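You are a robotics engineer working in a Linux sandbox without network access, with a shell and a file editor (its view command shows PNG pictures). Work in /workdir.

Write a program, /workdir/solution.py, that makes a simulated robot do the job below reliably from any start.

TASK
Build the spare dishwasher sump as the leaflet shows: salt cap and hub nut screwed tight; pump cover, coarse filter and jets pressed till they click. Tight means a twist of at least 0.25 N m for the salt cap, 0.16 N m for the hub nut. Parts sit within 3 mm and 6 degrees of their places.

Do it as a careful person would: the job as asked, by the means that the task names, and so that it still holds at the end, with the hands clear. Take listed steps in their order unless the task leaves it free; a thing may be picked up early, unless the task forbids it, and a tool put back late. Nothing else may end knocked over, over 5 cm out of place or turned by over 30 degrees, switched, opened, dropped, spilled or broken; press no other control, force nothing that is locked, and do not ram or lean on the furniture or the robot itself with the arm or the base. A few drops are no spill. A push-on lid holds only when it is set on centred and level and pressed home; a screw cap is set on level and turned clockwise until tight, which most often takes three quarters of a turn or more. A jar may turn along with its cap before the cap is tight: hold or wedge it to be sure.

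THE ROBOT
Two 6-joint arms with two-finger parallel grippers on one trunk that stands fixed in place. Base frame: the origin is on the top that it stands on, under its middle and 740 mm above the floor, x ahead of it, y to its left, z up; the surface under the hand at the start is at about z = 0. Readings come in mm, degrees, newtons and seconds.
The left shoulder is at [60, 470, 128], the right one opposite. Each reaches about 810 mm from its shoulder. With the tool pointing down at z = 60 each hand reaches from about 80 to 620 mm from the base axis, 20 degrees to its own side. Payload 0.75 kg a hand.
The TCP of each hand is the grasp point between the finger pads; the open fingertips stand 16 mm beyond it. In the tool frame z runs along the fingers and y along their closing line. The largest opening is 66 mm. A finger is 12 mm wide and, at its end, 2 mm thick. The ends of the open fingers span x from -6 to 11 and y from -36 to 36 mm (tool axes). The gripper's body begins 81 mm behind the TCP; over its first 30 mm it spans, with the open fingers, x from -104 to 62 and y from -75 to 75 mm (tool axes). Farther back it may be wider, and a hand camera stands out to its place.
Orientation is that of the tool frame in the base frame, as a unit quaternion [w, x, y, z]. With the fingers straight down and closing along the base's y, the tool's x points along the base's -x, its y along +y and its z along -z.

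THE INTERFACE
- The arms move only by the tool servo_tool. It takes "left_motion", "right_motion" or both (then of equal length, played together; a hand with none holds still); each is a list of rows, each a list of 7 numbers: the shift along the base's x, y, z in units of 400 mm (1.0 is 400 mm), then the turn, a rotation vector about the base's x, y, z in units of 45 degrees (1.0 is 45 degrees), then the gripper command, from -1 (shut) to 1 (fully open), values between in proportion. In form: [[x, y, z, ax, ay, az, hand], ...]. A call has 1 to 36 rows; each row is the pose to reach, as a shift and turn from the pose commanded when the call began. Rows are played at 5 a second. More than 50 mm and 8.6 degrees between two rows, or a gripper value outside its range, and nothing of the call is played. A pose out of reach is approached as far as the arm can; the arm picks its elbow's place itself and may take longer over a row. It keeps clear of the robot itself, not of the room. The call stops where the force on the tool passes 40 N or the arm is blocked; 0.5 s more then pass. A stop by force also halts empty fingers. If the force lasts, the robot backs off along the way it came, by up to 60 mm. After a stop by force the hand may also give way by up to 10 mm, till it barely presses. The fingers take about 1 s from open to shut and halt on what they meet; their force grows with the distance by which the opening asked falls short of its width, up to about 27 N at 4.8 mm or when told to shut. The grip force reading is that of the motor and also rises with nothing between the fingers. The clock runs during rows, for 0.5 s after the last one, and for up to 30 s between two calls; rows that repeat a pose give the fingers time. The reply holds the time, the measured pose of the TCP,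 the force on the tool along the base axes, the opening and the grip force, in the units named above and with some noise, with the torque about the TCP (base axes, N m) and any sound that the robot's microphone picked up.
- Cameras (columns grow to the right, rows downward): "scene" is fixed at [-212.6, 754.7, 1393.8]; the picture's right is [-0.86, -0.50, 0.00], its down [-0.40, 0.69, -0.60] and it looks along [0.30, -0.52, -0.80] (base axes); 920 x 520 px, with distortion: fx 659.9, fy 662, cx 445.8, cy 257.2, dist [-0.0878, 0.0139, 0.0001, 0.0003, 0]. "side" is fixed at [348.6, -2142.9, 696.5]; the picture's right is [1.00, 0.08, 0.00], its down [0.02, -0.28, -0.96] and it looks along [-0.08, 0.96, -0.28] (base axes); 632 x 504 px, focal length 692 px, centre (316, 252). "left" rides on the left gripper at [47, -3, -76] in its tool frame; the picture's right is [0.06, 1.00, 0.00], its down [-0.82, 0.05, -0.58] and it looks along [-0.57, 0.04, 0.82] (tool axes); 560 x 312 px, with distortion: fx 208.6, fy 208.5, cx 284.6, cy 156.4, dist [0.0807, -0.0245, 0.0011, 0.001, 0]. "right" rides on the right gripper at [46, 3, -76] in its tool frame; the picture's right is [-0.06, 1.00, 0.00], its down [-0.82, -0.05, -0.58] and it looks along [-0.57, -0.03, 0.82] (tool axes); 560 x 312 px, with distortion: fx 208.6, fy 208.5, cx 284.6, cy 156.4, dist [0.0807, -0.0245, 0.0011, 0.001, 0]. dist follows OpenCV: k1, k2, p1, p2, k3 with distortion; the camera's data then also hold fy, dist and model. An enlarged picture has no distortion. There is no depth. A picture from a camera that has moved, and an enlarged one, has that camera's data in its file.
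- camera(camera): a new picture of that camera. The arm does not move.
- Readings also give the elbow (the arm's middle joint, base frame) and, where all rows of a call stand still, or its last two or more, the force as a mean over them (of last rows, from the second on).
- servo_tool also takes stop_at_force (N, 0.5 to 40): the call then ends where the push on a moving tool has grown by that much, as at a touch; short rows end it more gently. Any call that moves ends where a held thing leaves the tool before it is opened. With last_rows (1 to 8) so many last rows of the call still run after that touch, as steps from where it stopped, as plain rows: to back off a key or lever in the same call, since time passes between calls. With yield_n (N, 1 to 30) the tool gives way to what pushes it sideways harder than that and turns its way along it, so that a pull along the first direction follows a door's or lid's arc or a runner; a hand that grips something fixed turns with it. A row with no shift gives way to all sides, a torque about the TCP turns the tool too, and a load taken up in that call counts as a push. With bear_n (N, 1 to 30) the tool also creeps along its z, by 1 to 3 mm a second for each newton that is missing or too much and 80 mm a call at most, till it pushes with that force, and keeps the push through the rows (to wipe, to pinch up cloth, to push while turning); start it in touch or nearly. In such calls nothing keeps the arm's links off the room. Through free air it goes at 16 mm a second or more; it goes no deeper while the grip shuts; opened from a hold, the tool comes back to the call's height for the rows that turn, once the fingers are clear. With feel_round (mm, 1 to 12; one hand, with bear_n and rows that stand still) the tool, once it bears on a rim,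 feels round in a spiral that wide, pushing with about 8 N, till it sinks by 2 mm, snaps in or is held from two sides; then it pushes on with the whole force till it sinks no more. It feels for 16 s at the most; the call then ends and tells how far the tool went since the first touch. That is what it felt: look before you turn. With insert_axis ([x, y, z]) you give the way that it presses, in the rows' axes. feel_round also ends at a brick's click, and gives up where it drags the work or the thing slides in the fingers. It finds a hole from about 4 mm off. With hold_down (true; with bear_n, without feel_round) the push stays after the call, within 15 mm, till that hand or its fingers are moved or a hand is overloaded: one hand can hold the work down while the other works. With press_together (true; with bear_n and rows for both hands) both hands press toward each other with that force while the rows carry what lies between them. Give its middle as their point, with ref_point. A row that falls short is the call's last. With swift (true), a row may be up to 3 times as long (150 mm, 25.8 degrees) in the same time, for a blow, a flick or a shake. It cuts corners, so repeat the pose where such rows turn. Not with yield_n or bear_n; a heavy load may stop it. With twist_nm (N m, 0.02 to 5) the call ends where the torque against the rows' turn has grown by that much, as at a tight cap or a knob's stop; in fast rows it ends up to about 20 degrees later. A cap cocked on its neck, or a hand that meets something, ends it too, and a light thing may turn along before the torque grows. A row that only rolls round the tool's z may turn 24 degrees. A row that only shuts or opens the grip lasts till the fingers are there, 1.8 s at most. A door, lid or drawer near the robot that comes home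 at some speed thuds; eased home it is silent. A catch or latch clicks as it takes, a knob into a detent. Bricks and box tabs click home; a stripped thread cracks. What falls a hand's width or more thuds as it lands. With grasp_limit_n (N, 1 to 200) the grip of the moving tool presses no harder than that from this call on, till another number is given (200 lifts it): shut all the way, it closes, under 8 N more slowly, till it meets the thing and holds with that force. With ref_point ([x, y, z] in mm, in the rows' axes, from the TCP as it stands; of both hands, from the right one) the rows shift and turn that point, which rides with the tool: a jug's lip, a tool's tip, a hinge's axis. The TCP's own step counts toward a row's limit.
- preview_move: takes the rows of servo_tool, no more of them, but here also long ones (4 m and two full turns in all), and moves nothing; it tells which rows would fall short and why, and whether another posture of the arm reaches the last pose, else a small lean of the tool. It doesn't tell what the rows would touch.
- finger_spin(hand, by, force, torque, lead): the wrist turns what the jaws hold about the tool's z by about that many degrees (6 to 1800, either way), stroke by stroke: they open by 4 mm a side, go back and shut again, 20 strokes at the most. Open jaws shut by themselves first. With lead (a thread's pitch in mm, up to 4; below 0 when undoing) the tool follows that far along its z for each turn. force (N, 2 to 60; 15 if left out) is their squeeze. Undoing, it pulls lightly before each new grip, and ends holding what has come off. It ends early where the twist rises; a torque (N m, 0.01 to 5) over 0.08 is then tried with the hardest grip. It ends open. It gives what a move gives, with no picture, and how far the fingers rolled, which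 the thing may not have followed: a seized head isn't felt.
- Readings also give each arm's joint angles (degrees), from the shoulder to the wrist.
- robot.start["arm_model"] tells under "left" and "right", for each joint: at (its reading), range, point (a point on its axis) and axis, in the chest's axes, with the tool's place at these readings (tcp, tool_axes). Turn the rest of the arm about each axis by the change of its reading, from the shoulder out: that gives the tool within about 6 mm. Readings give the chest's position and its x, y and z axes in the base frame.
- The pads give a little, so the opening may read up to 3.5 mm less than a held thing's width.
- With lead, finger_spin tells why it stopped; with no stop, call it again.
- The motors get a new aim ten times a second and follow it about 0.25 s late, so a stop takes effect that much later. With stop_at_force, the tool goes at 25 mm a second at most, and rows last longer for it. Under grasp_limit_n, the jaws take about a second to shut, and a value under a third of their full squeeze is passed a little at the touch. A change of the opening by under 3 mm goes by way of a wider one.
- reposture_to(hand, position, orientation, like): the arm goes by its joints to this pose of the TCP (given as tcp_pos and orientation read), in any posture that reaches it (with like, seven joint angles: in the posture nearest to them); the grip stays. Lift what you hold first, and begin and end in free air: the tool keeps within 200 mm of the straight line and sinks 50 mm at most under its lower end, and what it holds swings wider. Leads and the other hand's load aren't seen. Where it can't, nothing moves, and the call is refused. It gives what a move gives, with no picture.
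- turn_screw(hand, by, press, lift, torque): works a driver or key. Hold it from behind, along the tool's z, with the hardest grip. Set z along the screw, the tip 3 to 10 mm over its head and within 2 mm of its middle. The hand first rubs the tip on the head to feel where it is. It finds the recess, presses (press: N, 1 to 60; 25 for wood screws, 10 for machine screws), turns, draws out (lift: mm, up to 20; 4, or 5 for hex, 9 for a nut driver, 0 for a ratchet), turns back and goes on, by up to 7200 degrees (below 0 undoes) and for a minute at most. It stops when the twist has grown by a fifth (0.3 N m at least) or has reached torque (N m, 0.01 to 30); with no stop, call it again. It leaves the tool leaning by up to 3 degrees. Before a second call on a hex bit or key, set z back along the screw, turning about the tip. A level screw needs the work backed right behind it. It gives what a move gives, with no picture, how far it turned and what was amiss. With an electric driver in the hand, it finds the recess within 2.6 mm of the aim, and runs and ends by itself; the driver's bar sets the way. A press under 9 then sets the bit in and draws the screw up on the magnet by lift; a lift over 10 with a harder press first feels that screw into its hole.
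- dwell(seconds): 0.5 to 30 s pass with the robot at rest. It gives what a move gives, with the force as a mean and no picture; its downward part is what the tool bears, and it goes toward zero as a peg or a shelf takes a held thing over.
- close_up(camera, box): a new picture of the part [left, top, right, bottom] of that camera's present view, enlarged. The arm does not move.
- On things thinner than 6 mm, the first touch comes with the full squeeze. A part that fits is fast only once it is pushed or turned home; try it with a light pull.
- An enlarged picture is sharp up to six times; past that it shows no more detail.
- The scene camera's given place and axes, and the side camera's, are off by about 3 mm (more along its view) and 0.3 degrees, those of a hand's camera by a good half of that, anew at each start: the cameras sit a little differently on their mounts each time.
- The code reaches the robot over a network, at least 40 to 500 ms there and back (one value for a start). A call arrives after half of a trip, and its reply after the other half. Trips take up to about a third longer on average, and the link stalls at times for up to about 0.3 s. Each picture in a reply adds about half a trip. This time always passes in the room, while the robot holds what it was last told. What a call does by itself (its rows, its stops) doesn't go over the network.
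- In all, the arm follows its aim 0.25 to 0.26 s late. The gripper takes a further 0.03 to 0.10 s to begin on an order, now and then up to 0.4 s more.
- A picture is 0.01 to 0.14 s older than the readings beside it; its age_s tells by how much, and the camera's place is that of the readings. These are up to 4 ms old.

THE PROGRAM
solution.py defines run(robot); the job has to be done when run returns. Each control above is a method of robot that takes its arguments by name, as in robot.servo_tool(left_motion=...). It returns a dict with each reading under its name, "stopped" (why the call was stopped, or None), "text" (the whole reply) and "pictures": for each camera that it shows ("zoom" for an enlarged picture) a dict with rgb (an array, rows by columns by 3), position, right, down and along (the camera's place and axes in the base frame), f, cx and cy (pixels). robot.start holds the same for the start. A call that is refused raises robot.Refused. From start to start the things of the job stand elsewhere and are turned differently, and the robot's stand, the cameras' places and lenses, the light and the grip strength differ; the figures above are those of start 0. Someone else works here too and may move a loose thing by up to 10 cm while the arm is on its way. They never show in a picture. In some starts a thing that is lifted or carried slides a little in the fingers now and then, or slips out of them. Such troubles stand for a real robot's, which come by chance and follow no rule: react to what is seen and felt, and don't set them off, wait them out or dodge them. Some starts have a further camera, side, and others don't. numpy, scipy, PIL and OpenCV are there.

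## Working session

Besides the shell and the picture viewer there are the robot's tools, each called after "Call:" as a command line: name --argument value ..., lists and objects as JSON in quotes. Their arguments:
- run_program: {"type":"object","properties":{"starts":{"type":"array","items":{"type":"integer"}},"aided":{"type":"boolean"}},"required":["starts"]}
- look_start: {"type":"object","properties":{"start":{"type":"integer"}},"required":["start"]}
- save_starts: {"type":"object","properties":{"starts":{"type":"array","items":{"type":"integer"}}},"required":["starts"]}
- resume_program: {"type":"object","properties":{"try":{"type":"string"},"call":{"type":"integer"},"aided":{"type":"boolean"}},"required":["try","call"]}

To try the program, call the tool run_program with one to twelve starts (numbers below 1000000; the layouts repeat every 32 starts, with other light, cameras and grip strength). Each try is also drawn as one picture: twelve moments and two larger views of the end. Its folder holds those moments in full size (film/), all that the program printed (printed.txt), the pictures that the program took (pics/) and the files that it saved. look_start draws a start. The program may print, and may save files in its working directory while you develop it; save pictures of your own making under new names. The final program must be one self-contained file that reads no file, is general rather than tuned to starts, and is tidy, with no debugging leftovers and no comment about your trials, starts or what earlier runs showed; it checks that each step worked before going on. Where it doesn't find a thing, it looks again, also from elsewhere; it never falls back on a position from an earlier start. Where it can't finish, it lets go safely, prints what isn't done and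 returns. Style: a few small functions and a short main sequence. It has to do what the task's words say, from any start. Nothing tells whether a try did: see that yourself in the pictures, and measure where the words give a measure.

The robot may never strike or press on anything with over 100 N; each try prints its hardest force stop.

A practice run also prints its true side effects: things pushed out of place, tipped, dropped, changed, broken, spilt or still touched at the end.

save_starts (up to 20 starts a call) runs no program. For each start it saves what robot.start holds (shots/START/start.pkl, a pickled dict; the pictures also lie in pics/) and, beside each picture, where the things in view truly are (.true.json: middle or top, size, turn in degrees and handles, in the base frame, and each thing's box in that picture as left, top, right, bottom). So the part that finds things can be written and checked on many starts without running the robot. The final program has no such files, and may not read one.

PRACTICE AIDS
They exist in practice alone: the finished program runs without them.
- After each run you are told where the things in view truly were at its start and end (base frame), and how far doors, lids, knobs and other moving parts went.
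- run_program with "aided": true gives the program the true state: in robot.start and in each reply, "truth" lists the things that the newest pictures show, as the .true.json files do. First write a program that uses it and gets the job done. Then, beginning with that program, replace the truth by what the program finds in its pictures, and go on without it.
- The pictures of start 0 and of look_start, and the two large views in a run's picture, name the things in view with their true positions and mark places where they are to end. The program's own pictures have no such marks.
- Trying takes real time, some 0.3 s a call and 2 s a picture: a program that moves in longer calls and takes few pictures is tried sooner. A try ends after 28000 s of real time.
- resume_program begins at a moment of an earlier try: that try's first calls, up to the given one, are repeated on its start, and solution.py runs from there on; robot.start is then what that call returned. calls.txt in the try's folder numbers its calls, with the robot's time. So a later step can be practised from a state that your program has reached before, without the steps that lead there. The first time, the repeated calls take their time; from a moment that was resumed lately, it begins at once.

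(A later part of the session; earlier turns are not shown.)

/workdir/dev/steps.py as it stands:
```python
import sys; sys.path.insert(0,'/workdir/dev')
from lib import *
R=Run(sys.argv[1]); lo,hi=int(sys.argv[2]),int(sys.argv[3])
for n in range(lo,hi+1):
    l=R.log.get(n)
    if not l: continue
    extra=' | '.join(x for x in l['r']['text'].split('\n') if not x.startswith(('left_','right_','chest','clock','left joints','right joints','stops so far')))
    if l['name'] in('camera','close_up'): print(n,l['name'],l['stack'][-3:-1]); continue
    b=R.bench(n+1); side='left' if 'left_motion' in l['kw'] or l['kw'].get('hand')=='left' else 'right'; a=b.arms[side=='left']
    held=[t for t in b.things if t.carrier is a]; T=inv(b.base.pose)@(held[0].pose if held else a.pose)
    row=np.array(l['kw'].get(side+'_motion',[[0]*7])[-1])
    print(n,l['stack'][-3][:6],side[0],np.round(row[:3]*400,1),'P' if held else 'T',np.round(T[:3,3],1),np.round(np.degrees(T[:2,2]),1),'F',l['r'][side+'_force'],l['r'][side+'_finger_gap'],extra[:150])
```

```bash
cd /workdir && sleep 100; nproc; for s in 8 24 29; do echo == $s; tail -n 3 tmp/mock_$s.txt | cut -c1-200; grep -E "TROUBLE|GAVE|Error" tmp/mock/$s/say.txt | head; done; pgrep -fa mock.py
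```

```text
2
== 8
[810] check orange jet [0. 0. 0. 0. 0. 0.] 0.9 snap base [363. -95.  -3.]
[815] spray [ 0. -0. 91.  0.  0. -0.] 0.9

[201] TROUBLE the right hand has no free way to [ 94.  90. 126.]
== 24
[808] check orange jet [0. 0. 0. 0. 0. 0.] 0.9 snap base [355. -93.  -2.]
[813] spray [ 0.  0. 91.  0.  0. -0.] 0.9

== 29
[806] check orange jet [0. 0. 0. 0. 0. 0.] 0.9 snap base [350. -84.   2.]
[811] spray [-0. -0. 91.  0.  0.  0.] 0.9
```

Call:
run_program --starts '[88,89,90,91,92,93,94,95,104,107,119,110]'

```text
start 88: the program ran to its end; ended at 1731 s after 965 calls; force stops 0; side effects: none; picture: runs/020_start88/film.png
truly, at the start (base frame, mm): sump base middle [355.0, -93.0, 66.0], turned -92.0 degrees; pump impeller middle [260.0, -277.0, 14.0], turned -97.0 degrees; fine filter middle [224.0, 101.0, 25.0], turned -85.0 degrees; flat sieve middle [350.0, 155.0, 8.0], turned -99.0 degrees; salt seal middle [433.0, -289.0, 4.0], turned -99.0 degrees; thrust ring middle [319.0, -289.0, 5.0], turned -92.0 degrees; spray arm middle [164.0, -93.0, 12.0], turned -74.0 degrees; hub washer middle [365.0, -285.0, 4.0], turned -90.0 degrees; pump cover middle [173.0, -364.0, 14.0], turned -84.0 degrees; coarse filter middle [201.0, 217.0, 32.0], turned -60.0 degrees; salt cap middle [506.0, -396.0, 10.0], turned -56.0 degrees; hub nut middle [450.0, 116.0, 10.0], turned -100.0 degrees; blue jet middle [415.0, -365.0, 8.0], turned -75.0 degrees; blue jet middle [233.0, -396.0, 8.0], turned -111.0 degrees; blue jet middle [296.0, -344.0, 8.0], turned -121.0 degrees; blue jet middle [281.0, -384.0, 8.0], turned -91.0 degrees
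truly, at the end (base frame, mm): sump base middle [353.0, -97.0, 66.0], turned -92.0 degrees; pump impeller middle [305.0, -170.0, 24.0], turned -54.0 degrees; fine filter middle [337.0, -11.0, 35.0], turned -89.0 degrees; flat sieve middle [336.0, -11.0, 48.0], turned -117.0 degrees; salt seal middle [395.0, -193.0, 44.0], turned -131.0 degrees; thrust ring middle [354.0, -97.0, 87.0], turned -79.0 degrees; spray arm middle [354.0, -97.0, 103.0], turned -88.0 degrees; hub washer middle [354.0, -97.0, 113.0], turned 92.0 degrees; pump cover middle [305.0, -170.0, 47.0], turned -71.0 degrees; coarse filter middle [337.0, -11.0, 46.0], turned 102.0 degrees; salt cap middle [394.0, -193.0, 58.0], turned -34.0 degrees; hub nut middle [354.0, -97.0, 128.0], turned -140.0 degrees; blue jet middle [351.0, -12.0, 115.0], turned -178.0 degrees; blue jet middle [352.0, -47.0, 115.0], turned -81.0 degrees; blue jet middle [356.0, -147.0, 115.0], turned -75.0 degrees; blue jet middle [357.0, -182.0, 115.0], turned -59.0 degrees
Stopped: the fingers did not get round the spray arm. Not fitted: nothing.
calls 965 cpu 314

start 89: the program ran to its end; ended at 1526 s after 933 calls; force stops 0; side effects: none; picture: runs/020_start89/film.png
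truly, at the start (base frame, mm): sump base middle [345.0, -86.0, 66.0], turned -92.0 degrees; pump impeller middle [184.0, -252.0, 14.0], turned -84.0 degrees; fine filter middle [269.0, 170.0, 25.0], turned -94.0 degrees; flat sieve middle [379.0, 199.0, 8.0], turned -93.0 degrees; salt seal middle [434.0, -302.0, 4.0], turned -87.0 degrees; thrust ring middle [294.0, -284.0, 5.0], turned -90.0 degrees; spray arm middle [194.0, -80.0, 12.0], turned -98.0 degrees; hub washer middle [341.0, -299.0, 4.0], turned -91.0 degrees; pump cover middle [120.0, -272.0, 14.0], turned -94.0 degrees; coarse filter middle [144.0, 154.0, 32.0], turned -83.0 degrees; salt cap middle [478.0, -388.0, 10.0], turned -105.0 degrees; hub nut middle [422.0, 98.0, 10.0], turned -84.0 degrees; blue jet middle [195.0, -309.0, 8.0], turned -75.0 degrees; blue jet middle [297.0, -367.0, 8.0], turned -65.0 degrees; blue jet middle [231.0, -345.0, 8.0], turned -110.0 degrees; blue jet middle [380.0, -420.0, 8.0], turned -107.0 degrees
truly, at the end (base frame, mm): sump base middle [338.0, -93.0, 66.0], turned -95.0 degrees; pump impeller middle [287.0, -164.0, 24.0], turned -60.0 degrees; fine filter middle [326.0, -6.0, 35.0], turned -94.0 degrees; flat sieve middle [325.0, -6.0, 48.0], turned -113.0 degrees; salt seal middle [375.0, -192.0, 44.0], turned -92.0 degrees; thrust ring middle [340.0, -93.0, 87.0], turned -67.0 degrees; spray arm middle [340.0, -94.0, 103.0], turned -94.0 degrees; hub washer middle [340.0, -93.0, 113.0], turned 48.0 degrees; pump cover middle [288.0, -164.0, 47.0], turned -114.0 degrees; coarse filter middle [326.0, -6.0, 46.0], turned 137.0 degrees; salt cap middle [376.0, -191.0, 58.0], turned -86.0 degrees; hub nut middle [340.0, -93.0, 128.0], turned -138.0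 degrees; blue jet middle [336.0, -143.0, 115.0], turned -25.0 degrees; blue jet middle [343.0, -44.0, 115.0], turned -26.0 degrees; blue jet middle [334.0, -178.0, 115.0], turned -85.0 degrees; blue jet middle [345.0, -9.0, 115.0], turned 160.0 degrees
Trying again: the hub washer is not where it was.
calls 933 cpu 322

start 90: the program ran to its end; ended at 1439 s after 925 calls; force stops 0; side effects: none; picture: runs/020_start90/film.png
truly, at the start (base frame, mm): sump base middle [344.0, -86.0, 66.0], turned -93.0 degrees; pump impeller middle [238.0, -317.0, 14.0], turned -102.0 degrees; fine filter middle [196.0, 127.0, 25.0], turned -115.0 degrees; flat sieve middle [351.0, 174.0, 8.0], turned -86.0 degrees; salt seal middle [441.0, -324.0, 4.0], turned -79.0 degrees; thrust ring middle [292.0, -278.0, 5.0], turned -87.0 degrees; spray arm middle [161.0, -100.0, 12.0], turned -70.0 degrees; hub washer middle [373.0, -290.0, 4.0], turned -77.0 degrees; pump cover middle [159.0, -361.0, 14.0], turned -70.0 degrees; coarse filter middle [202.0, 214.0, 32.0], turned -71.0 degrees; salt cap middle [524.0, -389.0, 10.0], turned -94.0 degrees; hub nut middle [457.0, 142.0, 10.0], turned -96.0 degrees; blue jet middle [297.0, -320.0, 8.0], turned -84.0 degrees; blue jet middle [291.0, -379.0, 8.0], turned -94.0 degrees; blue jet middle [337.0, -346.0, 8.0], turned -87.0 degrees; blue jet middle [358.0, -435.0, 8.0], turned -54.0 degrees
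truly, at the end (base frame, mm): sump base middle [342.0, -87.0, 66.0], turned -93.0 degrees; pump impeller middle [293.0, -160.0, 24.0], turned -60.0 degrees; fine filter middle [329.0, -2.0, 35.0], turned -118.0 degrees; flat sieve middle [328.0, -2.0, 48.0], turned -104.0 degrees; salt seal middle [381.0, -185.0, 44.0], turned -83.0 degrees; thrust ring middle [343.0, -87.0, 87.0], turned -90.0 degrees; spray arm middle [343.0, -88.0, 103.0], turned -94.0 degrees; hub washer middle [343.0, -88.0, 113.0], turned -96.0 degrees; pump cover middle [293.0, -160.0, 47.0], turned -28.0 degrees; coarse filter middle [329.0, -2.0, 46.0], turned -134.0 degrees; salt cap middle [382.0, -185.0, 58.0], turned -73.0 degrees; hub nut middle [343.0, -87.0, 128.0], turned -121.0 degrees; blue jet middle [346.0, -38.0, 115.0], turned -58.0 degrees; blue jet middle [349.0, -3.0, 115.0], turned 143.0 degrees; blue jet middle [337.0, -173.0, 115.0], turned -31.0 degrees; blue jet middle [340.0, -138.0, 115.0], turned 2.0 degrees
calls 925 cpu 298

start 91: the program ran to its end; ended at 1507 s after 986 calls; force stops 0; side effects: none; picture: runs/020_start91/film.png
truly, at the start (base frame, mm): sump base middle [351.0, -87.0, 66.0], turned -84.0 degrees; pump impeller middle [189.0, -307.0, 14.0], turned -101.0 degrees; fine filter middle [278.0, 130.0, 25.0], turned -88.0 degrees; flat sieve middle [394.0, 207.0, 8.0], turned -102.0 degrees; salt seal middle [437.0, -301.0, 4.0], turned -94.0 degrees; thrust ring middle [299.0, -279.0, 5.0], turned -86.0 degrees; spray arm middle [196.0, -94.0, 12.0], turned -91.0 degrees; hub washer middle [370.0, -299.0, 4.0], turned -82.0 degrees; pump cover middle [102.0, -282.0, 14.0], turned -88.0 degrees; coarse filter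 middle [115.0, 85.0, 32.0], turned -98.0 degrees; salt cap middle [494.0, -393.0, 10.0], turned -79.0 degrees; hub nut middle [448.0, 108.0, 10.0], turned -68.0 degrees; blue jet middle [239.0, -376.0, 8.0], turned -94.0 degrees; blue jet middle [284.0, -426.0, 8.0], turned -116.0 degrees; blue jet middle [333.0, -351.0, 8.0], turned -93.0 degrees; blue jet middle [411.0, -390.0, 8.0], turned -105.0 degrees
truly, at the end (base frame, mm): sump base middle [351.0, -87.0, 66.0], turned -84.0 degrees; pump impeller middle [315.0, -166.0, 24.0], turned -126.0 degrees; fine filter middle [325.0, -4.0, 35.0], turned -83.0 degrees; flat sieve middle [325.0, -4.0, 48.0], turned -111.0 degrees; salt seal middle [406.0, -176.0, 44.0], turned -104.0 degrees; thrust ring middle [352.0, -86.0, 87.0], turned -108.0 degrees; spray arm middle [353.0, -87.0, 103.0], turned -80.0 degrees; hub washer middle [353.0, -87.0, 113.0], turned 17.0 degrees; pump cover middle [314.0, -166.0, 47.0], turned -113.0 degrees; coarse filter middle [325.0, -4.0, 46.0], turned 132.0 degrees; salt cap middle [406.0, -177.0, 58.0], turned -64.0 degrees; hub nut middle [353.0, -87.0, 128.0], turned -100.0 degrees; blue jet middle [368.0, -171.0, 115.0], turned -52.0 degrees; blue jet middle [344.0, -38.0, 115.0], turned -61.0 degrees; blue jet middle [362.0, -136.0, 115.0], turned -120.0 degrees; blue jet middle [338.0, -3.0, 115.0], turned 147.0 degrees
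Trying again: the thrust ring is not where it was.
Stopped: the fingers did not get round the spray arm. Not fitted: nothing.
calls 986 cpu 319

start 92: the program ran to its end; ended at 2073 s after 990 calls; force stops 0; side effects: none; picture: runs/020_start92/film.png
truly, at the start (base frame, mm): sump base middle [349.0, -95.0, 66.0], turned -88.0 degrees; pump impeller middle [189.0, -313.0, 14.0], turned -84.0 degrees; fine filter middle [144.0, 57.0, 25.0], turned -93.0 degrees; flat sieve middle [335.0, 198.0, 8.0], turned -99.0 degrees; salt seal middle [441.0, -295.0, 4.0], turned -97.0 degrees; thrust ring middle [297.0, -298.0, 5.0], turned -79.0 degrees; spray arm middle [164.0, -134.0, 12.0], turned -88.0 degrees; hub washer middle [374.0, -294.0, 4.0], turned -88.0 degrees; pump cover middle [110.0, -334.0, 14.0], turned -104.0 degrees; coarse filter middle [228.0, 193.0, 32.0], turned -104.0 degrees; salt cap middle [442.0, -388.0, 10.0], turned -82.0 degrees; hub nut middle [432.0, 156.0, 10.0], turned -117.0 degrees; blue jet middle [237.0, -369.0, 8.0], turned -76.0 degrees; blue jet middle [282.0, -418.0, 8.0], turned -126.0 degrees; blue jet middle [219.0, -235.0, 8.0], turned -122.0 degrees; blue jet middle [290.0, -371.0, 8.0], turned -94.0 degrees
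truly, at the end (base frame, mm): sump base middle [348.0, -95.0, 66.0], turned -89.0 degrees; pump impeller middle [305.0, -171.0, 24.0], turned -113.0 degrees; fine filter middle [328.0, -11.0, 35.0], turned -107.0 degrees; flat sieve middle [329.0, -11.0, 48.0], turned -97.0 degrees; salt seal middle [396.0, -188.0, 44.0], turned -112.0 degrees; thrust ring middle [350.0, -94.0, 87.0], turned -63.0 degrees; spray arm middle [113.0, -136.0, 12.0], turned -98.0 degrees; hub washer middle [374.0, -294.0, 4.0], turned -88.0 degrees; pump cover middle [305.0, -171.0, 47.0], turned -164.0 degrees; coarse filter middle [328.0, -11.0, 46.0], turned 47.0 degrees; salt cap middle [395.0, -189.0, 58.0], turned -58.0 degrees; hub nut middle [432.0, 156.0, 10.0], turned -117.0 degrees; blue jet middle [237.0, -369.0, 8.0], turned -76.0 degrees; blue jet middle [282.0, -418.0, 8.0], turned -126.0 degrees; blue jet middle [219.0, -235.0, 8.0], turned -122.0 degrees; blue jet middle [290.0, -371.0, 8.0], turned -94.0 degrees
Trying again: the flat sieve is not where it was.
Trying again: the right hand was stopped on its way to [ 162. -136.  188.].
Trying again: the spray arm was not found.
Trying again: the spray arm was not found.
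Trying again: the spray arm was not found.
Trying again: the spray arm was not found.
Trying again: the spray arm was not found.
Trying again: the spray arm was not found.
Trying again: the spray arm was not found.
Trying again: the spray arm was not found.
Trying again: the spray arm was not found.
Stopped: the spray arm could not be fitted. Not fitted: spray arm, hub washer, hub nut, orange jet, blue jet, blue jet, blue jet, blue jet, orange jet.
calls 990 cpu 599

start 93: the program ran to its end; ended at 1762 s after 950 calls; force stops 0; side effects: none; picture: runs/020_start93/film.png
truly, at the start (base frame, mm): sump base middle [350.0, -84.0, 66.0], turned -88.0 degrees; pump impeller middle [195.0, -258.0, 14.0], turned -79.0 degrees; fine filter middle [208.0, 119.0, 25.0], turned -85.0 degrees; flat sieve middle [329.0, 154.0, 8.0], turned -83.0 degrees; salt seal middle [438.0, -321.0, 4.0], turned -78.0 degrees; thrust ring middle [301.0, -272.0, 5.0], turned -99.0 degrees; spray arm middle [184.0, -83.0, 12.0], turned -85.0 degrees; hub washer middle [362.0, -268.0, 4.0], turned -79.0 degrees; pump cover middle [152.0, -333.0, 14.0], turned -70.0 degrees; coarse filter middle [179.0, 210.0, 32.0], turned -102.0 degrees; salt cap middle [555.0, -371.0, 10.0], turned -81.0 degrees; hub nut middle [443.0, 133.0, 10.0], turned -122.0 degrees; blue jet middle [274.0, -331.0, 8.0], turned -99.0 degrees; blue jet middle [287.0, -413.0, 8.0], turned -62.0 degrees; blue jet middle [345.0, -310.0, 8.0], turned -93.0 degrees; blue jet middle [338.0, -396.0, 8.0], turned -66.0 degrees
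truly, at the end (base frame, mm): sump base middle [346.0, -88.0, 66.0], turned -89.0 degrees; pump impeller middle [302.0, -164.0, 24.0], turned -142.0 degrees; fine filter middle [325.0, -3.0, 35.0], turned -69.0 degrees; flat sieve middle [325.0, -4.0, 48.0], turned -96.0 degrees; salt seal middle [392.0, -182.0, 44.0], turned -32.0 degrees; thrust ring middle [347.0, -88.0, 87.0], turned -143.0 degrees; spray arm middle [347.0, -89.0, 103.0], turned -89.0 degrees; hub washer middle [347.0, -89.0, 113.0], turned -91.0 degrees; pump cover middle [302.0, -164.0, 47.0], turned -84.0 degrees; coarse filter middle [325.0, -3.0, 46.0], turned -101.0 degrees; salt cap middle [392.0, -183.0, 58.0], turned 4.0 degrees; hub nut middle [347.0, -88.0, 128.0], turned -170.0 degrees; blue jet middle [349.0, -174.0, 115.0], turned -67.0 degrees; blue jet middle [345.0, -4.0, 115.0], turned -179.0 degrees; blue jet middle [346.0, -39.0, 115.0], turned -77.0 degrees; blue jet middle [348.0, -139.0, 115.0], turned -21.0 degrees
Trying again: the pump impeller is not where it was.
Trying again: the hub washer did not go home.
calls 950 cpu 324

start 94: the program ran to its end; ended at 1693 s after 919 calls; force stops 0; side effects: none; picture: runs/020_start94/film.png
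truly, at the start (base frame, mm): sump base middle [361.0, -86.0, 66.0], turned -93.0 degrees; pump impeller middle [93.0, -189.0, 14.0], turned -72.0 degrees; fine filter middle [222.0, 122.0, 25.0], turned -76.0 degrees; flat sieve middle [331.0, 173.0, 8.0], turned -97.0 degrees; salt seal middle [448.0, -312.0, 4.0], turned -89.0 degrees; thrust ring middle [278.0, -277.0, 5.0], turned -78.0 degrees; spray arm middle [194.0, -85.0, 12.0], turned -80.0 degrees; hub washer middle [363.0, -278.0, 4.0], turned -62.0 degrees; pump cover middle [192.0, -371.0, 14.0], turned -94.0 degrees; coarse filter middle [135.0, 133.0, 32.0], turned -69.0 degrees; salt cap middle [492.0, -390.0, 10.0], turned -81.0 degrees; hub nut middle [426.0, 142.0, 10.0], turned -105.0 degrees; blue jet middle [193.0, -255.0, 8.0], turned -64.0 degrees; blue jet middle [289.0, -393.0, 8.0], turned -61.0 degrees; blue jet middle [337.0, -350.0, 8.0], turned -93.0 degrees; blue jet middle [243.0, -327.0, 8.0], turned -85.0 degrees
truly, at the end (base frame, mm): sump base middle [358.0, -90.0, 66.0], turned -94.0 degrees; pump impeller middle [308.0, -163.0, 24.0], turned -76.0 degrees; fine filter middle [344.0, -5.0, 35.0], turned -77.0 degrees; flat sieve middle [344.0, -5.0, 48.0], turned -115.0 degrees; salt seal middle [397.0, -189.0, 44.0], turned -107.0 degrees; thrust ring middle [359.0, -91.0, 87.0], turned -81.0 degrees; spray arm middle [359.0, -91.0, 103.0], turned -92.0 degrees; hub washer middle [359.0, -91.0, 113.0], turned 116.0 degrees; pump cover middle [308.0, -162.0, 47.0], turned -68.0 degrees; coarse filter middle [344.0, -5.0, 46.0], turned 153.0 degrees; salt cap middle [397.0, -188.0, 58.0], turned -61.0 degrees; hub nut middle [359.0, -90.0, 128.0], turned -145.0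 degrees; blue jet middle [357.0, -141.0, 115.0], turned -50.0 degrees; blue jet middle [361.0, -41.0, 115.0], turned -17.0 degrees; blue jet middle [362.0, -6.0, 115.0], turned 150.0 degrees; blue jet middle [356.0, -176.0, 115.0], turned -56.0 degrees
calls 919 cpu 314

start 95: the program ran to its end; ended at 1918 s after 1008 calls; force stops 0; side effects: none; picture: runs/020_start95/film.png
truly, at the start (base frame, mm): sump base middle [376.0, -83.0, 66.0], turned -95.0 degrees; pump impeller middle [207.0, -289.0, 14.0], turned -88.0 degrees; fine filter middle [253.0, 167.0, 25.0], turned -73.0 degrees; flat sieve middle [379.0, 201.0, 8.0], turned -96.0 degrees; salt seal middle [438.0, -326.0, 4.0], turned -90.0 degrees; thrust ring middle [286.0, -291.0, 5.0], turned -90.0 degrees; spray arm middle [185.0, -105.0, 12.0], turned -66.0 degrees; hub washer middle [354.0, -273.0, 4.0], turned -81.0 degrees; pump cover middle [127.0, -314.0, 14.0], turned -119.0 degrees; coarse filter middle [121.0, 152.0, 32.0], turned -60.0 degrees; salt cap middle [522.0, -355.0, 10.0], turned -102.0 degrees; hub nut middle [433.0, 105.0, 10.0], turned -106.0 degrees; blue jet middle [249.0, -336.0, 8.0], turned -93.0 degrees; blue jet middle [288.0, -366.0, 8.0], turned -52.0 degrees; blue jet middle [333.0, -347.0, 8.0], turned -84.0 degrees; blue jet middle [458.0, -267.0, 8.0], turned -115.0 degrees
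truly, at the end (base frame, mm): sump base middle [373.0, -89.0, 66.0], turned -96.0 degrees; pump impeller middle [320.0, -158.0, 24.0], turned -64.0 degrees; fine filter middle [363.0, -3.0, 35.0], turned -172.0 degrees; flat sieve middle [363.0, -3.0, 48.0], turned 3.0 degrees; salt seal middle [406.0, -189.0, 44.0], turned -97.0 degrees; thrust ring middle [374.0, -89.0, 87.0], turned -81.0 degrees; spray arm middle [374.0, -90.0, 103.0], turned -96.0 degrees; hub washer middle [374.0, -90.0, 113.0], turned 65.0 degrees; pump cover middle [320.0, -159.0, 47.0], turned -141.0 degrees; coarse filter middle [363.0, -3.0, 46.0], turned 159.0 degrees; salt cap middle [407.0, -188.0, 58.0], turned -159.0 degrees; hub nut middle [374.0, -89.0, 128.0], turned -102.0 degrees; blue jet middle [369.0, -139.0, 115.0], turned -68.0 degrees; blue jet middle [366.0, -174.0, 115.0], turned -12.0 degrees; blue jet middle [379.0, -40.0, 115.0], turned -43.0 degrees; blue jet middle [383.0, -5.0, 115.0], turned -107.0 degrees
calls 1008 cpu 324

start 104: the program ran to its end; ended at 1885 s after 1231 calls; force stops 0; side effects: none; picture: runs/020_start104/film.png
truly, at the start (base frame, mm): sump base middle [363.0, -95.0, 66.0], turned -93.0 degrees; pump impeller middle [224.0, -280.0, 14.0], turned -102.0 degrees; fine filter middle [234.0, 160.0, 25.0], turned -89.0 degrees; flat sieve middle [362.0, 170.0, 8.0], turned -103.0 degrees; salt seal middle [433.0, -319.0, 4.0], turned -80.0 degrees; thrust ring middle [310.0, -283.0, 5.0], turned -93.0 degrees; spray arm middle [194.0, -88.0, 12.0], turned -75.0 degrees; hub washer middle [358.0, -301.0, 4.0], turned -88.0 degrees; pump cover middle [161.0, -366.0, 14.0], turned -78.0 degrees; coarse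 filter middle [91.0, 90.0, 32.0], turned -100.0 degrees; salt cap middle [523.0, -386.0, 10.0], turned -75.0 degrees; hub nut middle [457.0, 139.0, 10.0], turned -95.0 degrees; blue jet middle [228.0, -341.0, 8.0], turned -74.0 degrees; blue jet middle [231.0, -395.0, 8.0], turned -110.0 degrees; blue jet middle [296.0, -336.0, 8.0], turned -75.0 degrees; blue jet middle [284.0, -391.0, 8.0], turned -87.0 degrees
truly, at the end (base frame, mm): sump base middle [340.0, -97.0, 66.0], turned -87.0 degrees; pump impeller middle [299.0, -175.0, 24.0], turned -50.0 degrees; fine filter middle [317.0, -14.0, 35.0], turned 68.0 degrees; flat sieve middle [337.0, -20.0, 75.0], turned 12.0 degrees; salt seal middle [390.0, -189.0, 44.0], turned -61.0 degrees; thrust ring middle [341.0, -97.0, 87.0], turned 24.0 degrees; spray arm middle [342.0, -98.0, 103.0], turned -153.0 degrees; hub washer middle [342.0, -98.0, 113.0], turned -40.0 degrees; pump cover middle [299.0, -175.0, 47.0], turned -31.0 degrees; coarse filter middle [317.0, -14.0, 46.0], turned -18.0 degrees; salt cap middle [390.0, -190.0, 58.0], turned -34.0 degrees; hub nut middle [341.0, -97.0, 128.0], turned -113.0 degrees; blue jet middle [178.0, 3.0, 8.0], turned -37.0 degrees; blue jet middle [297.0, -121.0, 115.0], turned -128.0 degrees; blue jet middle [386.0, -75.0, 115.0], turned -108.0 degrees; blue jet middle [266.0, -137.0, 115.0], turned -106.0 degrees
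Trying again: the right hand has no free way to [ 91.  87. 126.].
Trying again: the blue jet did not go home.
Trying again: the blue jet did not go home.
Trying again: the blue jet did not go home.
Trying again: the blue jet did not go home.
Trying again: the blue jet did not go home.
Trying again: the blue jet did not go home.
Trying again: the blue jet did not go home.
Trying again: the blue jet did not go home.
Trying again: the blue jet did not go home.
Trying again: the blue jet did not go home.
Stopped: the blue jet could not be fitted. Not fitted: blue jet, orange jet.
olution.py", line 485, in go
    raise Trouble(f"the {self.name} hand was stopped on its way to {target[:3, 3].round()}")
<run_path>.Trouble: the right hand was stopped on its way to [175.  -3. 270.]

calls 1231 cpu 366

start 107: the program ran to its end; ended at 1538 s after 940 calls; force stops 0; side effects: none; picture: runs/020_start107/film.png
truly, at the start (base frame, mm): sump base middle [382.0, -80.0, 66.0], turned -88.0 degrees; pump impeller middle [200.0, -279.0, 14.0], turned -67.0 degrees; fine filter middle [231.0, 125.0, 25.0], turned -73.0 degrees; flat sieve middle [360.0, 145.0, 8.0], turned -94.0 degrees; salt seal middle [433.0, -292.0, 4.0], turned -90.0 degrees; thrust ring middle [282.0, -284.0, 5.0], turned -76.0 degrees; spray arm middle [221.0, -100.0, 12.0], turned -100.0 degrees; hub washer middle [357.0, -296.0, 4.0], turned -92.0 degrees; pump cover middle [167.0, -361.0, 14.0], turned -110.0 degrees; coarse filter middle [111.0, 86.0, 32.0], turned -96.0 degrees; salt cap middle [460.0, -412.0, 10.0], turned -100.0 degrees; hub nut middle [452.0, 136.0, 10.0], turned -70.0 degrees; blue jet middle [238.0, -359.0, 8.0], turned -93.0 degrees; blue jet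 middle [270.0, -402.0, 8.0], turned -63.0 degrees; blue jet middle [325.0, -350.0, 8.0], turned -84.0 degrees; blue jet middle [284.0, -328.0, 8.0], turned -77.0 degrees
truly, at the end (base frame, mm): sump base middle [377.0, -86.0, 66.0], turned -90.0 degrees; pump impeller middle [332.0, -162.0, 24.0], turned -97.0 degrees; fine filter middle [357.0, 0.0, 35.0], turned -75.0 degrees; flat sieve middle [357.0, 0.0, 48.0], turned -110.0 degrees; salt seal middle [421.0, -181.0, 44.0], turned -92.0 degrees; thrust ring middle [378.0, -86.0, 87.0], turned -91.0 degrees; spray arm middle [378.0, -87.0, 103.0], turned -93.0 degrees; hub washer middle [378.0, -87.0, 113.0], turned 8.0 degrees; pump cover middle [332.0, -161.0, 47.0], turned -110.0 degrees; coarse filter middle [357.0, 0.0, 46.0], turned 10.0 degrees; salt cap middle [422.0, -181.0, 58.0], turned -76.0 degrees; hub nut middle [378.0, -86.0, 128.0], turned -108.0 degrees; blue jet middle [381.0, -37.0, 115.0], turned 175.0 degrees; blue jet middle [382.0, -2.0, 115.0], turned -171.0 degrees; blue jet middle [373.0, -172.0, 115.0], turned -44.0 degrees; blue jet middle [375.0, -137.0, 115.0], turned -36.0 degrees
Stopped: the fingers did not get round the spray arm. Not fitted: nothing.
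calls 940 cpu 319

start 119: the program ran to its end; ended at 1545 s after 947 calls; force stops 0; side effects: none; picture: runs/020_start119/film.png
truly, at the start (base frame, mm): sump base middle [337.0, -80.0, 66.0], turned -92.0 degrees; pump impeller middle [239.0, -339.0, 14.0], turned -101.0 degrees; fine filter middle [172.0, 99.0, 25.0], turned -89.0 degrees; flat sieve middle [348.0, 179.0, 8.0], turned -117.0 degrees; salt seal middle [436.0, -321.0, 4.0], turned -83.0 degrees; thrust ring middle [286.0, -279.0, 5.0], turned -78.0 degrees; spray arm middle [169.0, -83.0, 12.0], turned -89.0 degrees; hub washer middle [356.0, -281.0, 4.0], turned -81.0 degrees; pump cover middle [153.0, -304.0, 14.0], turned -117.0 degrees; coarse filter middle [157.0, 202.0, 32.0], turned -85.0 degrees; salt cap middle [523.0, -354.0, 10.0], turned -98.0 degrees; hub nut middle [454.0, 152.0, 10.0], turned -79.0 degrees; blue jet middle [238.0, -260.0, 8.0], turned -97.0 degrees; blue jet middle [174.0, -389.0, 8.0], turned -54.0 degrees; blue jet middle [312.0, -344.0, 8.0], turned -67.0 degrees; blue jet middle [250.0, -406.0, 8.0], turned -117.0 degrees
truly, at the end (base frame, mm): sump base middle [337.0, -81.0, 66.0], turned -92.0 degrees; pump impeller middle [290.0, -154.0, 24.0], turned -43.0 degrees; fine filter middle [321.0, 5.0, 35.0], turned -73.0 degrees; flat sieve middle [321.0, 5.0, 48.0], turned -134.0 degrees; salt seal middle [379.0, -177.0, 44.0], turned -81.0 degrees; thrust ring middle [338.0, -81.0, 87.0], turned -49.0 degrees; spray arm middle [338.0, -81.0, 103.0], turned -86.0 degrees; hub washer middle [338.0, -81.0, 113.0], turned 102.0 degrees; pump cover middle [289.0, -155.0, 47.0], turned -150.0 degrees; coarse filter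 middle [321.0, 5.0, 46.0], turned -73.0 degrees; salt cap middle [379.0, -177.0, 58.0], turned -152.0 degrees; hub nut middle [338.0, -81.0, 128.0], turned -101.0 degrees; blue jet middle [332.0, 3.0, 115.0], turned 101.0 degrees; blue jet middle [335.0, -32.0, 115.0], turned 75.0 degrees; blue jet middle [344.0, -166.0, 115.0], turned -19.0 degrees; blue jet middle [342.0, -131.0, 115.0], turned -18.0 degrees
Trying again: the pump cover is not where it was.
Stopped: the fingers did not get round the spray arm. Not fitted: nothing.
calls 947 cpu 308

start 110: the program ran to its end; ended at 1737 s after 944 calls; force stops 0; side effects: none; picture: runs/020_start110/film.png
truly, at the start (base frame, mm): sump base middle [374.0, -88.0, 66.0], turned -93.0 degrees; pump impeller middle [216.0, -323.0, 14.0], turned -113.0 degrees; fine filter middle [175.0, 116.0, 25.0], turned -77.0 degrees; flat sieve middle [340.0, 202.0, 8.0], turned -88.0 degrees; salt seal middle [445.0, -290.0, 4.0], turned -90.0 degrees; thrust ring middle [313.0, -286.0, 5.0], turned -110.0 degrees; spray arm middle [158.0, -69.0, 12.0], turned -81.0 degrees; hub washer middle [381.0, -286.0, 4.0], turned -89.0 degrees; pump cover middle [95.0, -309.0, 14.0], turned -100.0 degrees; coarse filter middle [149.0, 194.0, 32.0], turned -75.0 degrees; salt cap middle [455.0, -375.0, 10.0], turned -74.0 degrees; hub nut middle [381.0, 102.0, 10.0], turned -92.0 degrees; blue jet middle [164.0, -252.0, 8.0], turned -108.0 degrees; blue jet middle [202.0, -401.0, 8.0], turned -68.0 degrees; blue jet middle [305.0, -346.0, 8.0], turned -93.0 degrees; blue jet middle [319.0, -433.0, 8.0], turned -114.0 degrees
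truly, at the end (base frame, mm): sump base middle [374.0, -89.0, 66.0], turned -93.0 degrees; pump impeller middle [326.0, -161.0, 24.0], turned -71.0 degrees; fine filter middle [359.0, -2.0, 35.0], turned 55.0 degrees; flat sieve middle [359.0, -2.0, 48.0], turned -2.0 degrees; salt seal middle [415.0, -185.0, 44.0], turned -4.0 degrees; thrust ring middle [375.0, -89.0, 87.0], turned -83.0 degrees; spray arm middle [375.0, -89.0, 103.0], turned -89.0 degrees; hub washer middle [375.0, -89.0, 113.0], turned 91.0 degrees; pump cover middle [325.0, -161.0, 47.0], turned -118.0 degrees; coarse filter middle [359.0, -2.0, 46.0], turned 80.0 degrees; salt cap middle [414.0, -186.0, 58.0], turned -53.0 degrees; hub nut middle [375.0, -89.0, 128.0], turned -55.0 degrees; blue jet middle [376.0, -139.0, 115.0], turned -93.0 degrees; blue jet middle [375.0, -4.0, 115.0], turned 171.0 degrees; blue jet middle [376.0, -174.0, 115.0], turned -47.0 degrees; blue jet middle [375.0, -39.0, 115.0], turned -53.0 degrees
Stopped: the fingers did not get round the spray arm. Not fitted: nothing.
calls 944 cpu 305
```

```bash
cd /workdir; ls runs | tail -12; for s in 88 107 119; do tail -n 7 runs/020_start$s/say.txt | cut -c1-160; echo; done; grep -n -E "TROUBLE|MISSING|RIM|HARDER|GAVE" runs/020_start*/say.txt | cut -c10-150 | grep -v -E "start104|start92"
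```

```text
020_start104
020_start107
020_start110
020_start119
020_start88
020_start89
020_start90
020_start91
020_start92
020_start93
020_start94
020_start95
[937] spray [-0.23 -0.8  91.48  0.03 -0.03  4.09] 0.6
[938] check orange jet [-0.13  0.11 -1.23 -0.53  0.09 -0.  ] 0.96 snap base [352.78 -94.62  -2.28]
[943] spray [ 0.69 -0.2  91.6   0.    0.01  3.87] 0.6
[948] look43 spray arm [-0.15  0.31  1.42  0.   -0.    0.09] 0.58 1.0
[951] look36 spray arm [ 0.46 -0.37  2.73  0.   -0.    0.62] 0.63 1.0
[963] look33 spray arm [-0.26  0.33 -3.65  0.   -0.    0.18] 0.59 1.0
[963] GAVE UP the fingers did not get round the spray arm

[912] spray [ 0.28 -0.81 91.01 -0.27 -0.03 -1.66] 0.47
[913] check orange jet [ 2.66 -0.06  0.02 -0.17  0.4  -0.  ] 0.9 snap base [372.8  -78.7   -0.12]
[918] spray [ 0.22 -0.35 90.93 -0.32 -0.06 -3.87] 0.58
[922] look43 spray arm [ 0.3  -0.16  5.8  -0.    0.    0.75] 0.62 1.0
[925] look36 spray arm [-0.13  0.17 -0.31 -0.    0.    0.04] 0.57 1.0
[938] look33 spray arm [-0.54  0.72 -4.74 -0.    0.    0.46] 0.58 1.0
[938] GAVE UP the fingers did not get round the spray arm

[918] spray [-0.11 -0.58 89.36  0.04 -0.07  6.41] 0.64
[919] check orange jet [ 1.38  0.04  1.16 -0.34  0.14 -0.  ] 0.95 snap base [336.09 -80.45  -2.06]
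[924] spray [ 0.8  -0.38 89.43  0.01 -0.03  5.53] 0.5
[928] look43 spray arm [ 0.4  -0.14  6.77 -0.   -0.    0.59] 0.59 1.0
[931] look36 spray arm [-0.89 -0.42  0.92  0.    0.   -0.49] 0.55 1.0
[945] look33 spray arm [ 0.36  0.54 -5.61 -0.   -0.    0.88] 0.57 1.0
[945] GAVE UP the fingers did not get round the spray arm

start107/say.txt:192:[938] GAVE UP the fingers did not get round the spray arm
start110/say.txt:190:[942] GAVE UP the fingers did not get round the spray arm
start119/say.txt:10:[79] TROUBLE the pump cover is not where it was
start119/say.txt:200:[945] GAVE UP the fingers did not get round the spray arm
start88/say.txt:198:[963] GAVE UP the fingers did not get round the spray arm
start89/say.txt:20:[153] RIM fine filter [ 0.49 -0.77 29.43 -0.38 -0.23  0.01] 7.36
start89/say.txt:87:[475] TROUBLE the hub washer is not where it was
start90/say.txt:13:[111] RIM pump cover [ 0.52  0.5   5.63  0.1  -0.34  0.14] 8.434999999999999
start91/say.txt:75:[400] TROUBLE the thrust ring is not where it was
start91/say.txt:203:[984] GAVE UP the fingers did not get round the spray arm
start93/say.txt:4:[42] TROUBLE the pump impeller is not where it was
start93/say.txt:97:[534] HARDER hub washer [ 0.93 -0.27  7.69  0.18 -0.23 -0.19] 7.734999999999999
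start93/say.txt:99:[535] TROUBLE the hub washer did not go home
start94/say.txt:173:[870] HARDER blue jet [ 2.4   0.04 -5.88  1.27 -0.63 -0.29] 4.859999999999999
start95/say.txt:1:[34] MISSING flat sieve
start95/say.txt:2:[49] MISSING pump cover
```

View /workdir/runs/020_start104/film.png

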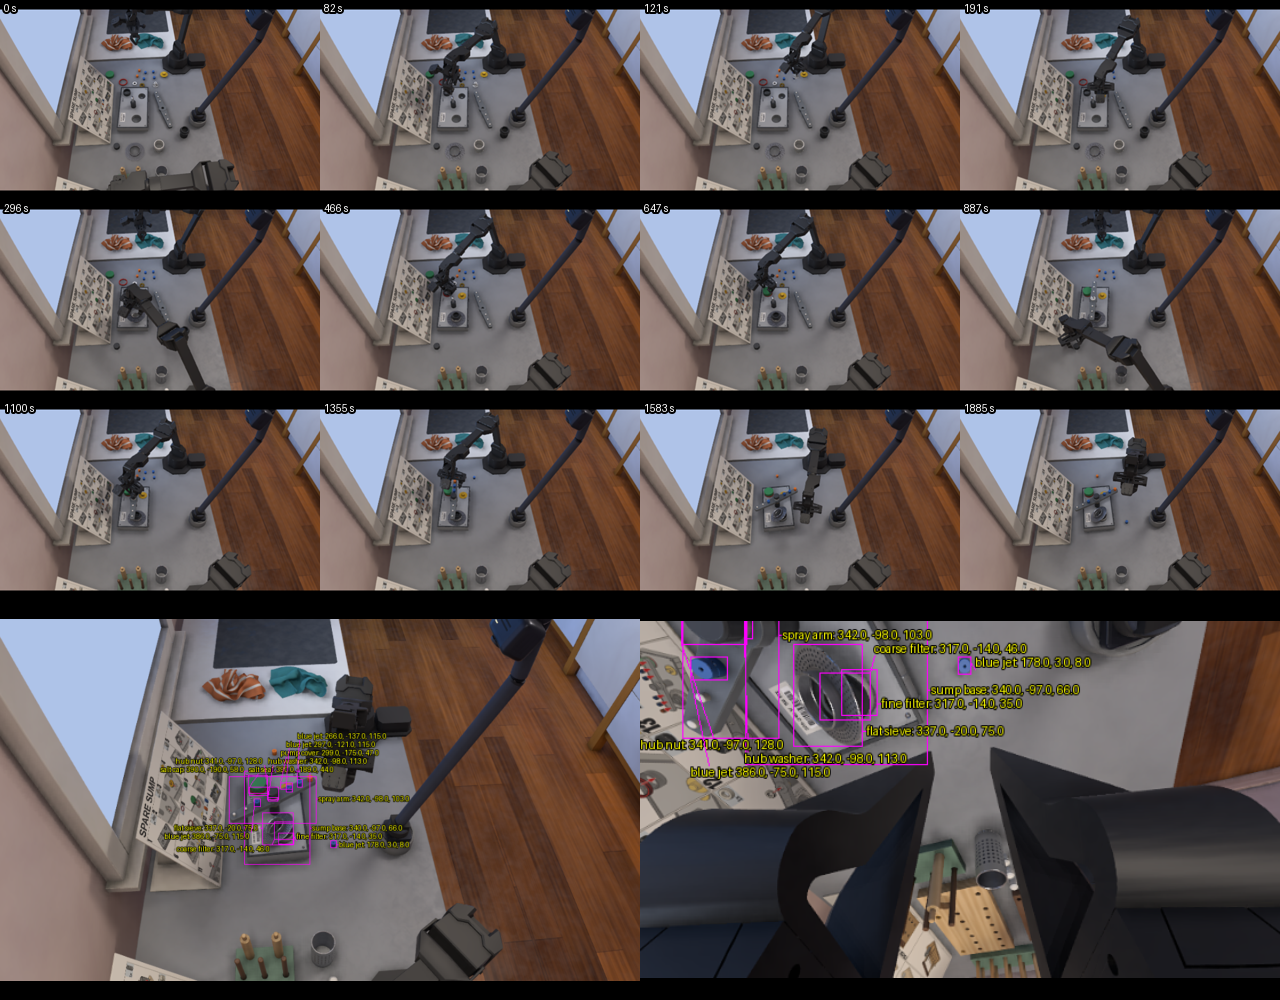

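```bash
cd /workdir && grep -n "" runs/020_start104/say.txt | sed -n '/PLAN orange/,$p' | cut -d: -f2- | grep -v -E "look(36|43)|^\[|^chest|^the |^stopped" | head -5; sed -n '/PLAN orange/,$p' runs/020_start104/say.txt | grep -E "^\[" | grep -v -E "look(36|43|33)" | cut -c1-170 | head -75
```

```text
  File "solution.py", line 1197, in run
    try: test(b)
         ~~~~^^^
  File "solution.py", line 1204, in test
    def test(b): build(b)
[684] PLAN orange jet 3.5 right 0
[707] spray [-0.03  0.35 91.03 -0.02  0.    0.52] 0.74
[708] spray [ 0.08  0.76 91.19 -0.12 -0.    0.55] 0.59
[708] hold orange jet 14.9 [-0.34 -0.23  0.93  0.16  0.49 -0.01] [0.59, 0.65]
[720] seated orange jet [ 0.7  -1.04 -7.25  0.02 -0.41  0.05] 3.6 snap
[723] spray [ 0.09  0.84 91.26 -0.13 -0.01  0.37] 0.63
[724] check orange jet [-0.23 -0.15 -0.95  0.64 -0.35  0.  ] 0.91 snap base [ 354.26 -104.02   -5.11]
[724] PLAN blue jet 3.7 right 0
[748] spray [ 0.09  0.68 91.2  -0.11 -0.02  0.32] 0.58
[749] spray [ 0.25  1.04 91.37 -0.17  0.01  0.81] 0.63
[749] hold blue jet 14.5 [-0.39 -0.27  0.9  -0.   -0.54 -0.02] [0.59, 0.62]
[760] seated blue jet [ 0.73 -1.26 -3.85  0.1  -0.13 -0.33] 0.5 snap
[763] spray [ 0.02  0.51 91.39 -0.16  0.02  0.61] 0.53
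[764] check blue jet [ 0.63 -0.   -0.92  0.58 -0.29  0.  ] 0.83 snap base [ 354.49 -103.56   -5.07]
[764] PLAN blue jet 8.7 right 0
[788] spray [ 0.07  0.41 91.33 -0.14 -0.02  1.15] 0.58
[789] spray [ 0.3   0.95 91.5  -0.19 -0.02  1.04] 0.64
[789] hold blue jet 15.1 [-0.03 -0.42  0.86 -0.11  0.31 -0.01] [0.52, 0.57]
[800] seated blue jet [ 0.21 -1.02 -3.59 -0.05 -0.06 -0.09] 3.5 snap
[803] spray [ 0.26  1.18 91.59 -0.21 -0.03 -0.02] 0.64
[804] check blue jet [ 0.97 -0.1  -3.15  0.06  1.98 -0.01] 0.86 snap base [ 354.4 -103.3   -5.1]
[804] PLAN blue jet 3.5 right 0
[828] spray [ 0.67  0.94 91.64 -0.2  -0.02  0.27] 0.37
[829] spray [ 0.69  1.29 91.85 -0.19 -0.01  0.29] 0.39
[829] hold blue jet 14.5 [-0.5  -0.16  1.08  0.14 -0.49 -0.  ] [0.62, 0.5]
[842] seated blue jet [ 0.78 -0.71 -4.02  0.33  0.01  0.15] 6.4 snap
[845] spray [ 1.17  0.85 91.83 -0.19 -0.   -0.2 ] 0.35
[846] check blue jet [-0.06 -0.76 -2.23  0.51 -0.44  0.  ] 0.84 snap base [ 354.66 -103.     -5.15]
[846] PLAN blue jet 14.7 right 0
[870] spray [ 1.05 -0.06 92.25 -0.12  0.   -0.25] 0.66
[871] spray [ 0.73 -1.08 92.61  0.13  0.05  0.02] 0
[871] hold blue jet 14.4 [-0.41 -0.01  0.68  0.12  0.07  0.  ] [0.49, 0.53]
[886] HARDER blue jet [ -1.6    1.12 -14.95   0.17   0.3    0.24] -0.08499999999999996
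[886] seated blue jet [ -1.6    1.12 -14.95   0.17   0.3    0.24] -0.1 
[886] TROUBLE the blue jet did not go home
[890] spray [ 1.08  0.3  92.16 -0.11 -0.01  2.84] 0.21
[891] spray [ 0.67 -0.48 92.41 -0.03 -0.01  0.47] 0.15
[891] hold blue jet 14.2 [-4.36  0.02 -1.28  0.04  0.2   0.  ] [0.5, 0.56]
[911] HARDER blue jet [ -0.49  -0.18 -15.     0.04   0.05   0.02] -1.6999999999999997
[911] seated blue jet [ -0.49  -0.18 -15.     0.04   0.05   0.02] -1.7 
[911] TROUBLE the blue jet did not go home
[916] hold blue jet 14.1 [ 0.63 -0.29 -0.82  0.18  1.42  0.01] [0.49, 0.55]
[932] PLAN blue jet 5.0 right 0
[955] spray [ 0.98  0.82 92.15 -0.16 -0.02 -0.11] 0.12
[956] spray [ 0.88  0.13 92.23 -0.12 -0.02 -0.01] 0.05
[956] hold blue jet 14.2 [ 0.19 -0.18  0.57  0.02 -0.43 -0.01] [0.64, 0.64]
[966] HARDER blue jet [ -0.16  -1.12 -15.13   0.09  -0.08   0.  ] -2.365
[966] seated blue jet [ -0.16  -1.12 -15.13   0.09  -0.08   0.  ] -2.4 
[966] TROUBLE the blue jet did not go home
[970] spray [ 1.09  0.35 92.04 -0.12 -0.01  0.79] 0.08
[971] spray [ 0.93  0.29 92.18 -0.15 -0.02 -0.09] 0.06
[971] hold blue jet 14.2 [ 0.04  0.06 -0.11  0.03 -0.09  0.  ] [0.61, 0.57]
[980] HARDER blue jet [ -0.99  -2.01 -15.7   -0.56   0.34  -0.2 ] -0.9199999999999997
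[980] seated blue jet [ -0.99  -2.01 -15.7   -0.56   0.34  -0.2 ] -0.9 
[980] TROUBLE the blue jet did not go home
[985] hold blue jet 14.2 [-0.12 -0.11  0.1  -0.06  0.04 -0.01] [0.6, 0.55]
[1001] PLAN blue jet 4.9 right 0
[1025] spray [ 1.05  0.62 91.91 -0.17 -0.01  0.77] 0.06
[1026] spray [ 0.65  0.08 92.23 -0.13 -0.03  0.34] -0.0
[1026] hold blue jet 14.2 [ 0.46 -0.14  0.5   0.16 -0.55 -0.  ] [0.59, 0.59]
[1036] HARDER blue jet [  0.38  -1.78 -15.93  -0.12   0.12  -0.22] -0.4099999999999997
[1036] seated blue jet [  0.38  -1.78 -15.93  -0.12   0.12  -0.22] -0.4 
[1036] TROUBLE the blue jet did not go home
[1040] spray [ 1.01 -0.02 92.24 -0.15 -0.03  2.97] 0.05
[1041] spray [ 0.83  0.05 92.16 -0.14 -0.02  0.11] 0.04
[1041] hold blue jet 14.2 [-0.04 -0.02  0.02  0.07 -0.2   0.  ] [0.56, 0.57]
[1053] HARDER blue jet [ -1.82  -0.85 -16.21  -0.49   0.52   0.05] -0.81
[1053] seated blue jet [ -1.82  -0.85 -16.21  -0.49   0.52   0.05] -0.8 
[1053] TROUBLE the blue jet did not go home
[1058] hold blue jet 14.2 [-0.06 -0.06 -0.12 -0.11 -0.15 -0.01] [0.62, 0.53]
[1076] PLAN blue jet 4.9 right 0
[1101] spray [ 1.21  0.29 91.92 -0.13 -0.01 -6.32] 0.14
[1102] spray [ 0.99  0.05 92.26 -0.12 -0.02 -0.17] 0.03
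[1102] hold blue jet 14.1 [ 0.25 -0.18  0.59  0.23 -0.09 -0.01] [0.59, 0.61]
[1112] HARDER blue jet [ -0.34  -0.7  -14.87  -0.05   0.2    0.43] -0.9550000000000001
```

```bash
cd /workdir && python3 dev/steps.py 020_start104 870 890 | cut -c1-150; cat dev/fits.py; ls runs/020_start104/fit_08[79]* runs/020_start104/fit_095[56]*
```

```text
870 camera ['look_at_seat', 'shoot']
871 close_up ['look_at_seat', 'shoot']
872 lower r [-1.2 -2.2 -6.5] P [  2.2  85.3 116.6] [0.4 1.5] F [15.0, 21.7, 5.1] 14.4 
873 lower r [-1.  -0.6 -2.5] P [ -0.1  85.6 114.2] [ 0.2 -0.1] F [14.6, 20.4, 3.2] 14.4 
874 lower r [ 1.4 -0.6 -2.5] P [  0.9  85.4 114.6] [-0.1 -0.1] F [6.0, 8.8, 0.3] 14.4 
875 lower r [ 0.5 -0.3 -2.5] P [  1.6  85.  114.4] [-0.1 -0.1] F [-3.2, -3.5, -4.7] 14.4 
876 lower r [-0.2  0.2 -2.5] P [  1.6  84.9 114.6] [-0.  -0.2] F [2.4, 2.7, 0.6] 14.4 
877 lower r [-0.2  0.3 -2.5] P [  2.6  84.8 114.5] [-0.3 -0. ] F [-5.5, -7.8, -3.4] 14.4 
878 lower r [-1.   0.4 -2.5] P [  2.6  84.7 114.5] [-0.3 -0. ] F [2.9, 3.8, 2.3] 14.4 
879 lower r [-1.   0.5 -2.5] P [  1.2  84.8 113.4] [ 0.1 -0.1] F [3.7, 5.6, 4.0] 14.4 
880 lower r [ 0.  0. -3.] P [ -0.9  87.1 112.2] [ 0.2 -0.4] F [0.8, 2.0, 3.4] 14.2 
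881 lower r [ 0.  0. -3.] P [ -0.7  85.9 107.1] [ 0.4 -0.1] F [3.2, 4.2, 4.2] 14.2 
882 lower r [ 0.  0. -3.] P [ -0.9  85.6 102.3] [0.5 0.1] F [4.6, 7.0, 5.0] 14.2 
883 lower r [ 0.  0. -3.] P [-0.7 85.7 99.3] [0.4 0.1] F [4.5, 6.0, 3.5] 14.2 
884 lower r [ 0.  0. -3.] P [-0.7 86.1 97.8] [ 0.3 -0. ] F [3.8, 5.6, 3.7] 14.2 
885 lower r [ 0.  0. -3.] P [-0.9 86.  95. ] [ 0.3 -0. ] F [1.3, 1.0, 1.9] 14.2 
886 lower r [ 0.   0.  -1.9] P [-0.3 86.  93.1] [ 0.3 -0. ] F [3.6, 5.4, 3.8] 14.2 
887 lift r [-0.1 -0.3 45. ] P [ -0.8  85.2 136.5] [ 0.2 -0.1] F [-11.8, -16.1, -6.2] 14.2 
888 travel r [-6.  -9.  16.5] P [ -4.4  78.5 140.5] [0.8 0.8] F [8.7, 13.1, 1.0] 14.2 
889 travel r [ 6.   5.8 -2.5] P [ -0.7  81.9 147.1] [-0.2 -0.3] F [-7.0, -11.5, -4.4] 14.2 
890 camera ['look_at_seat', 'shoot']
import sys,glob; sys.path.insert(0,'/workdir/dev')
from lib import *
d=glob.glob(f'/workdir/runs/{sys.argv[1]}*')[0]; F=sorted(glob.glob(d+'/fit_*.jpg')+glob.glob(d+'/*/fit_*.jpg'))
lo,hi=int(sys.argv[2]),int(sys.argv[3]); F=[f for f in F if lo<=int(f.split('fit_')[1][:4])<=hi]
k=float(sys.argv[4]) if len(sys.argv)>4 else .66
print(len(F)); sheet([cv2.resize(cv2.imread(f),None,fx=k,fy=k,interpolation=cv2.INTER_AREA) for f in F[:24]],'/workdir/tmp/a.png',int(1700/(840*k)))
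runs/020_start104/fit_0870_192.jpg
runs/020_start104/fit_0870_193.jpg
runs/020_start104/fit_0871_194.jpg
runs/020_start104/fit_0871_195.jpg
runs/020_start104/fit_0871_196.jpg
runs/020_start104/fit_0890_197.jpg
runs/020_start104/fit_0890_198.jpg
runs/020_start104/fit_0890_199.jpg
runs/020_start104/fit_0891_200.jpg
runs/020_start104/fit_0891_201.jpg
runs/020_start104/fit_0891_202.jpg
runs/020_start104/fit_0955_208.jpg
runs/020_start104/fit_0955_209.jpg
runs/020_start104/fit_0956_210.jpg
runs/020_start104/fit_0956_211.jpg
runs/020_start104/fit_0956_212.jpg
```

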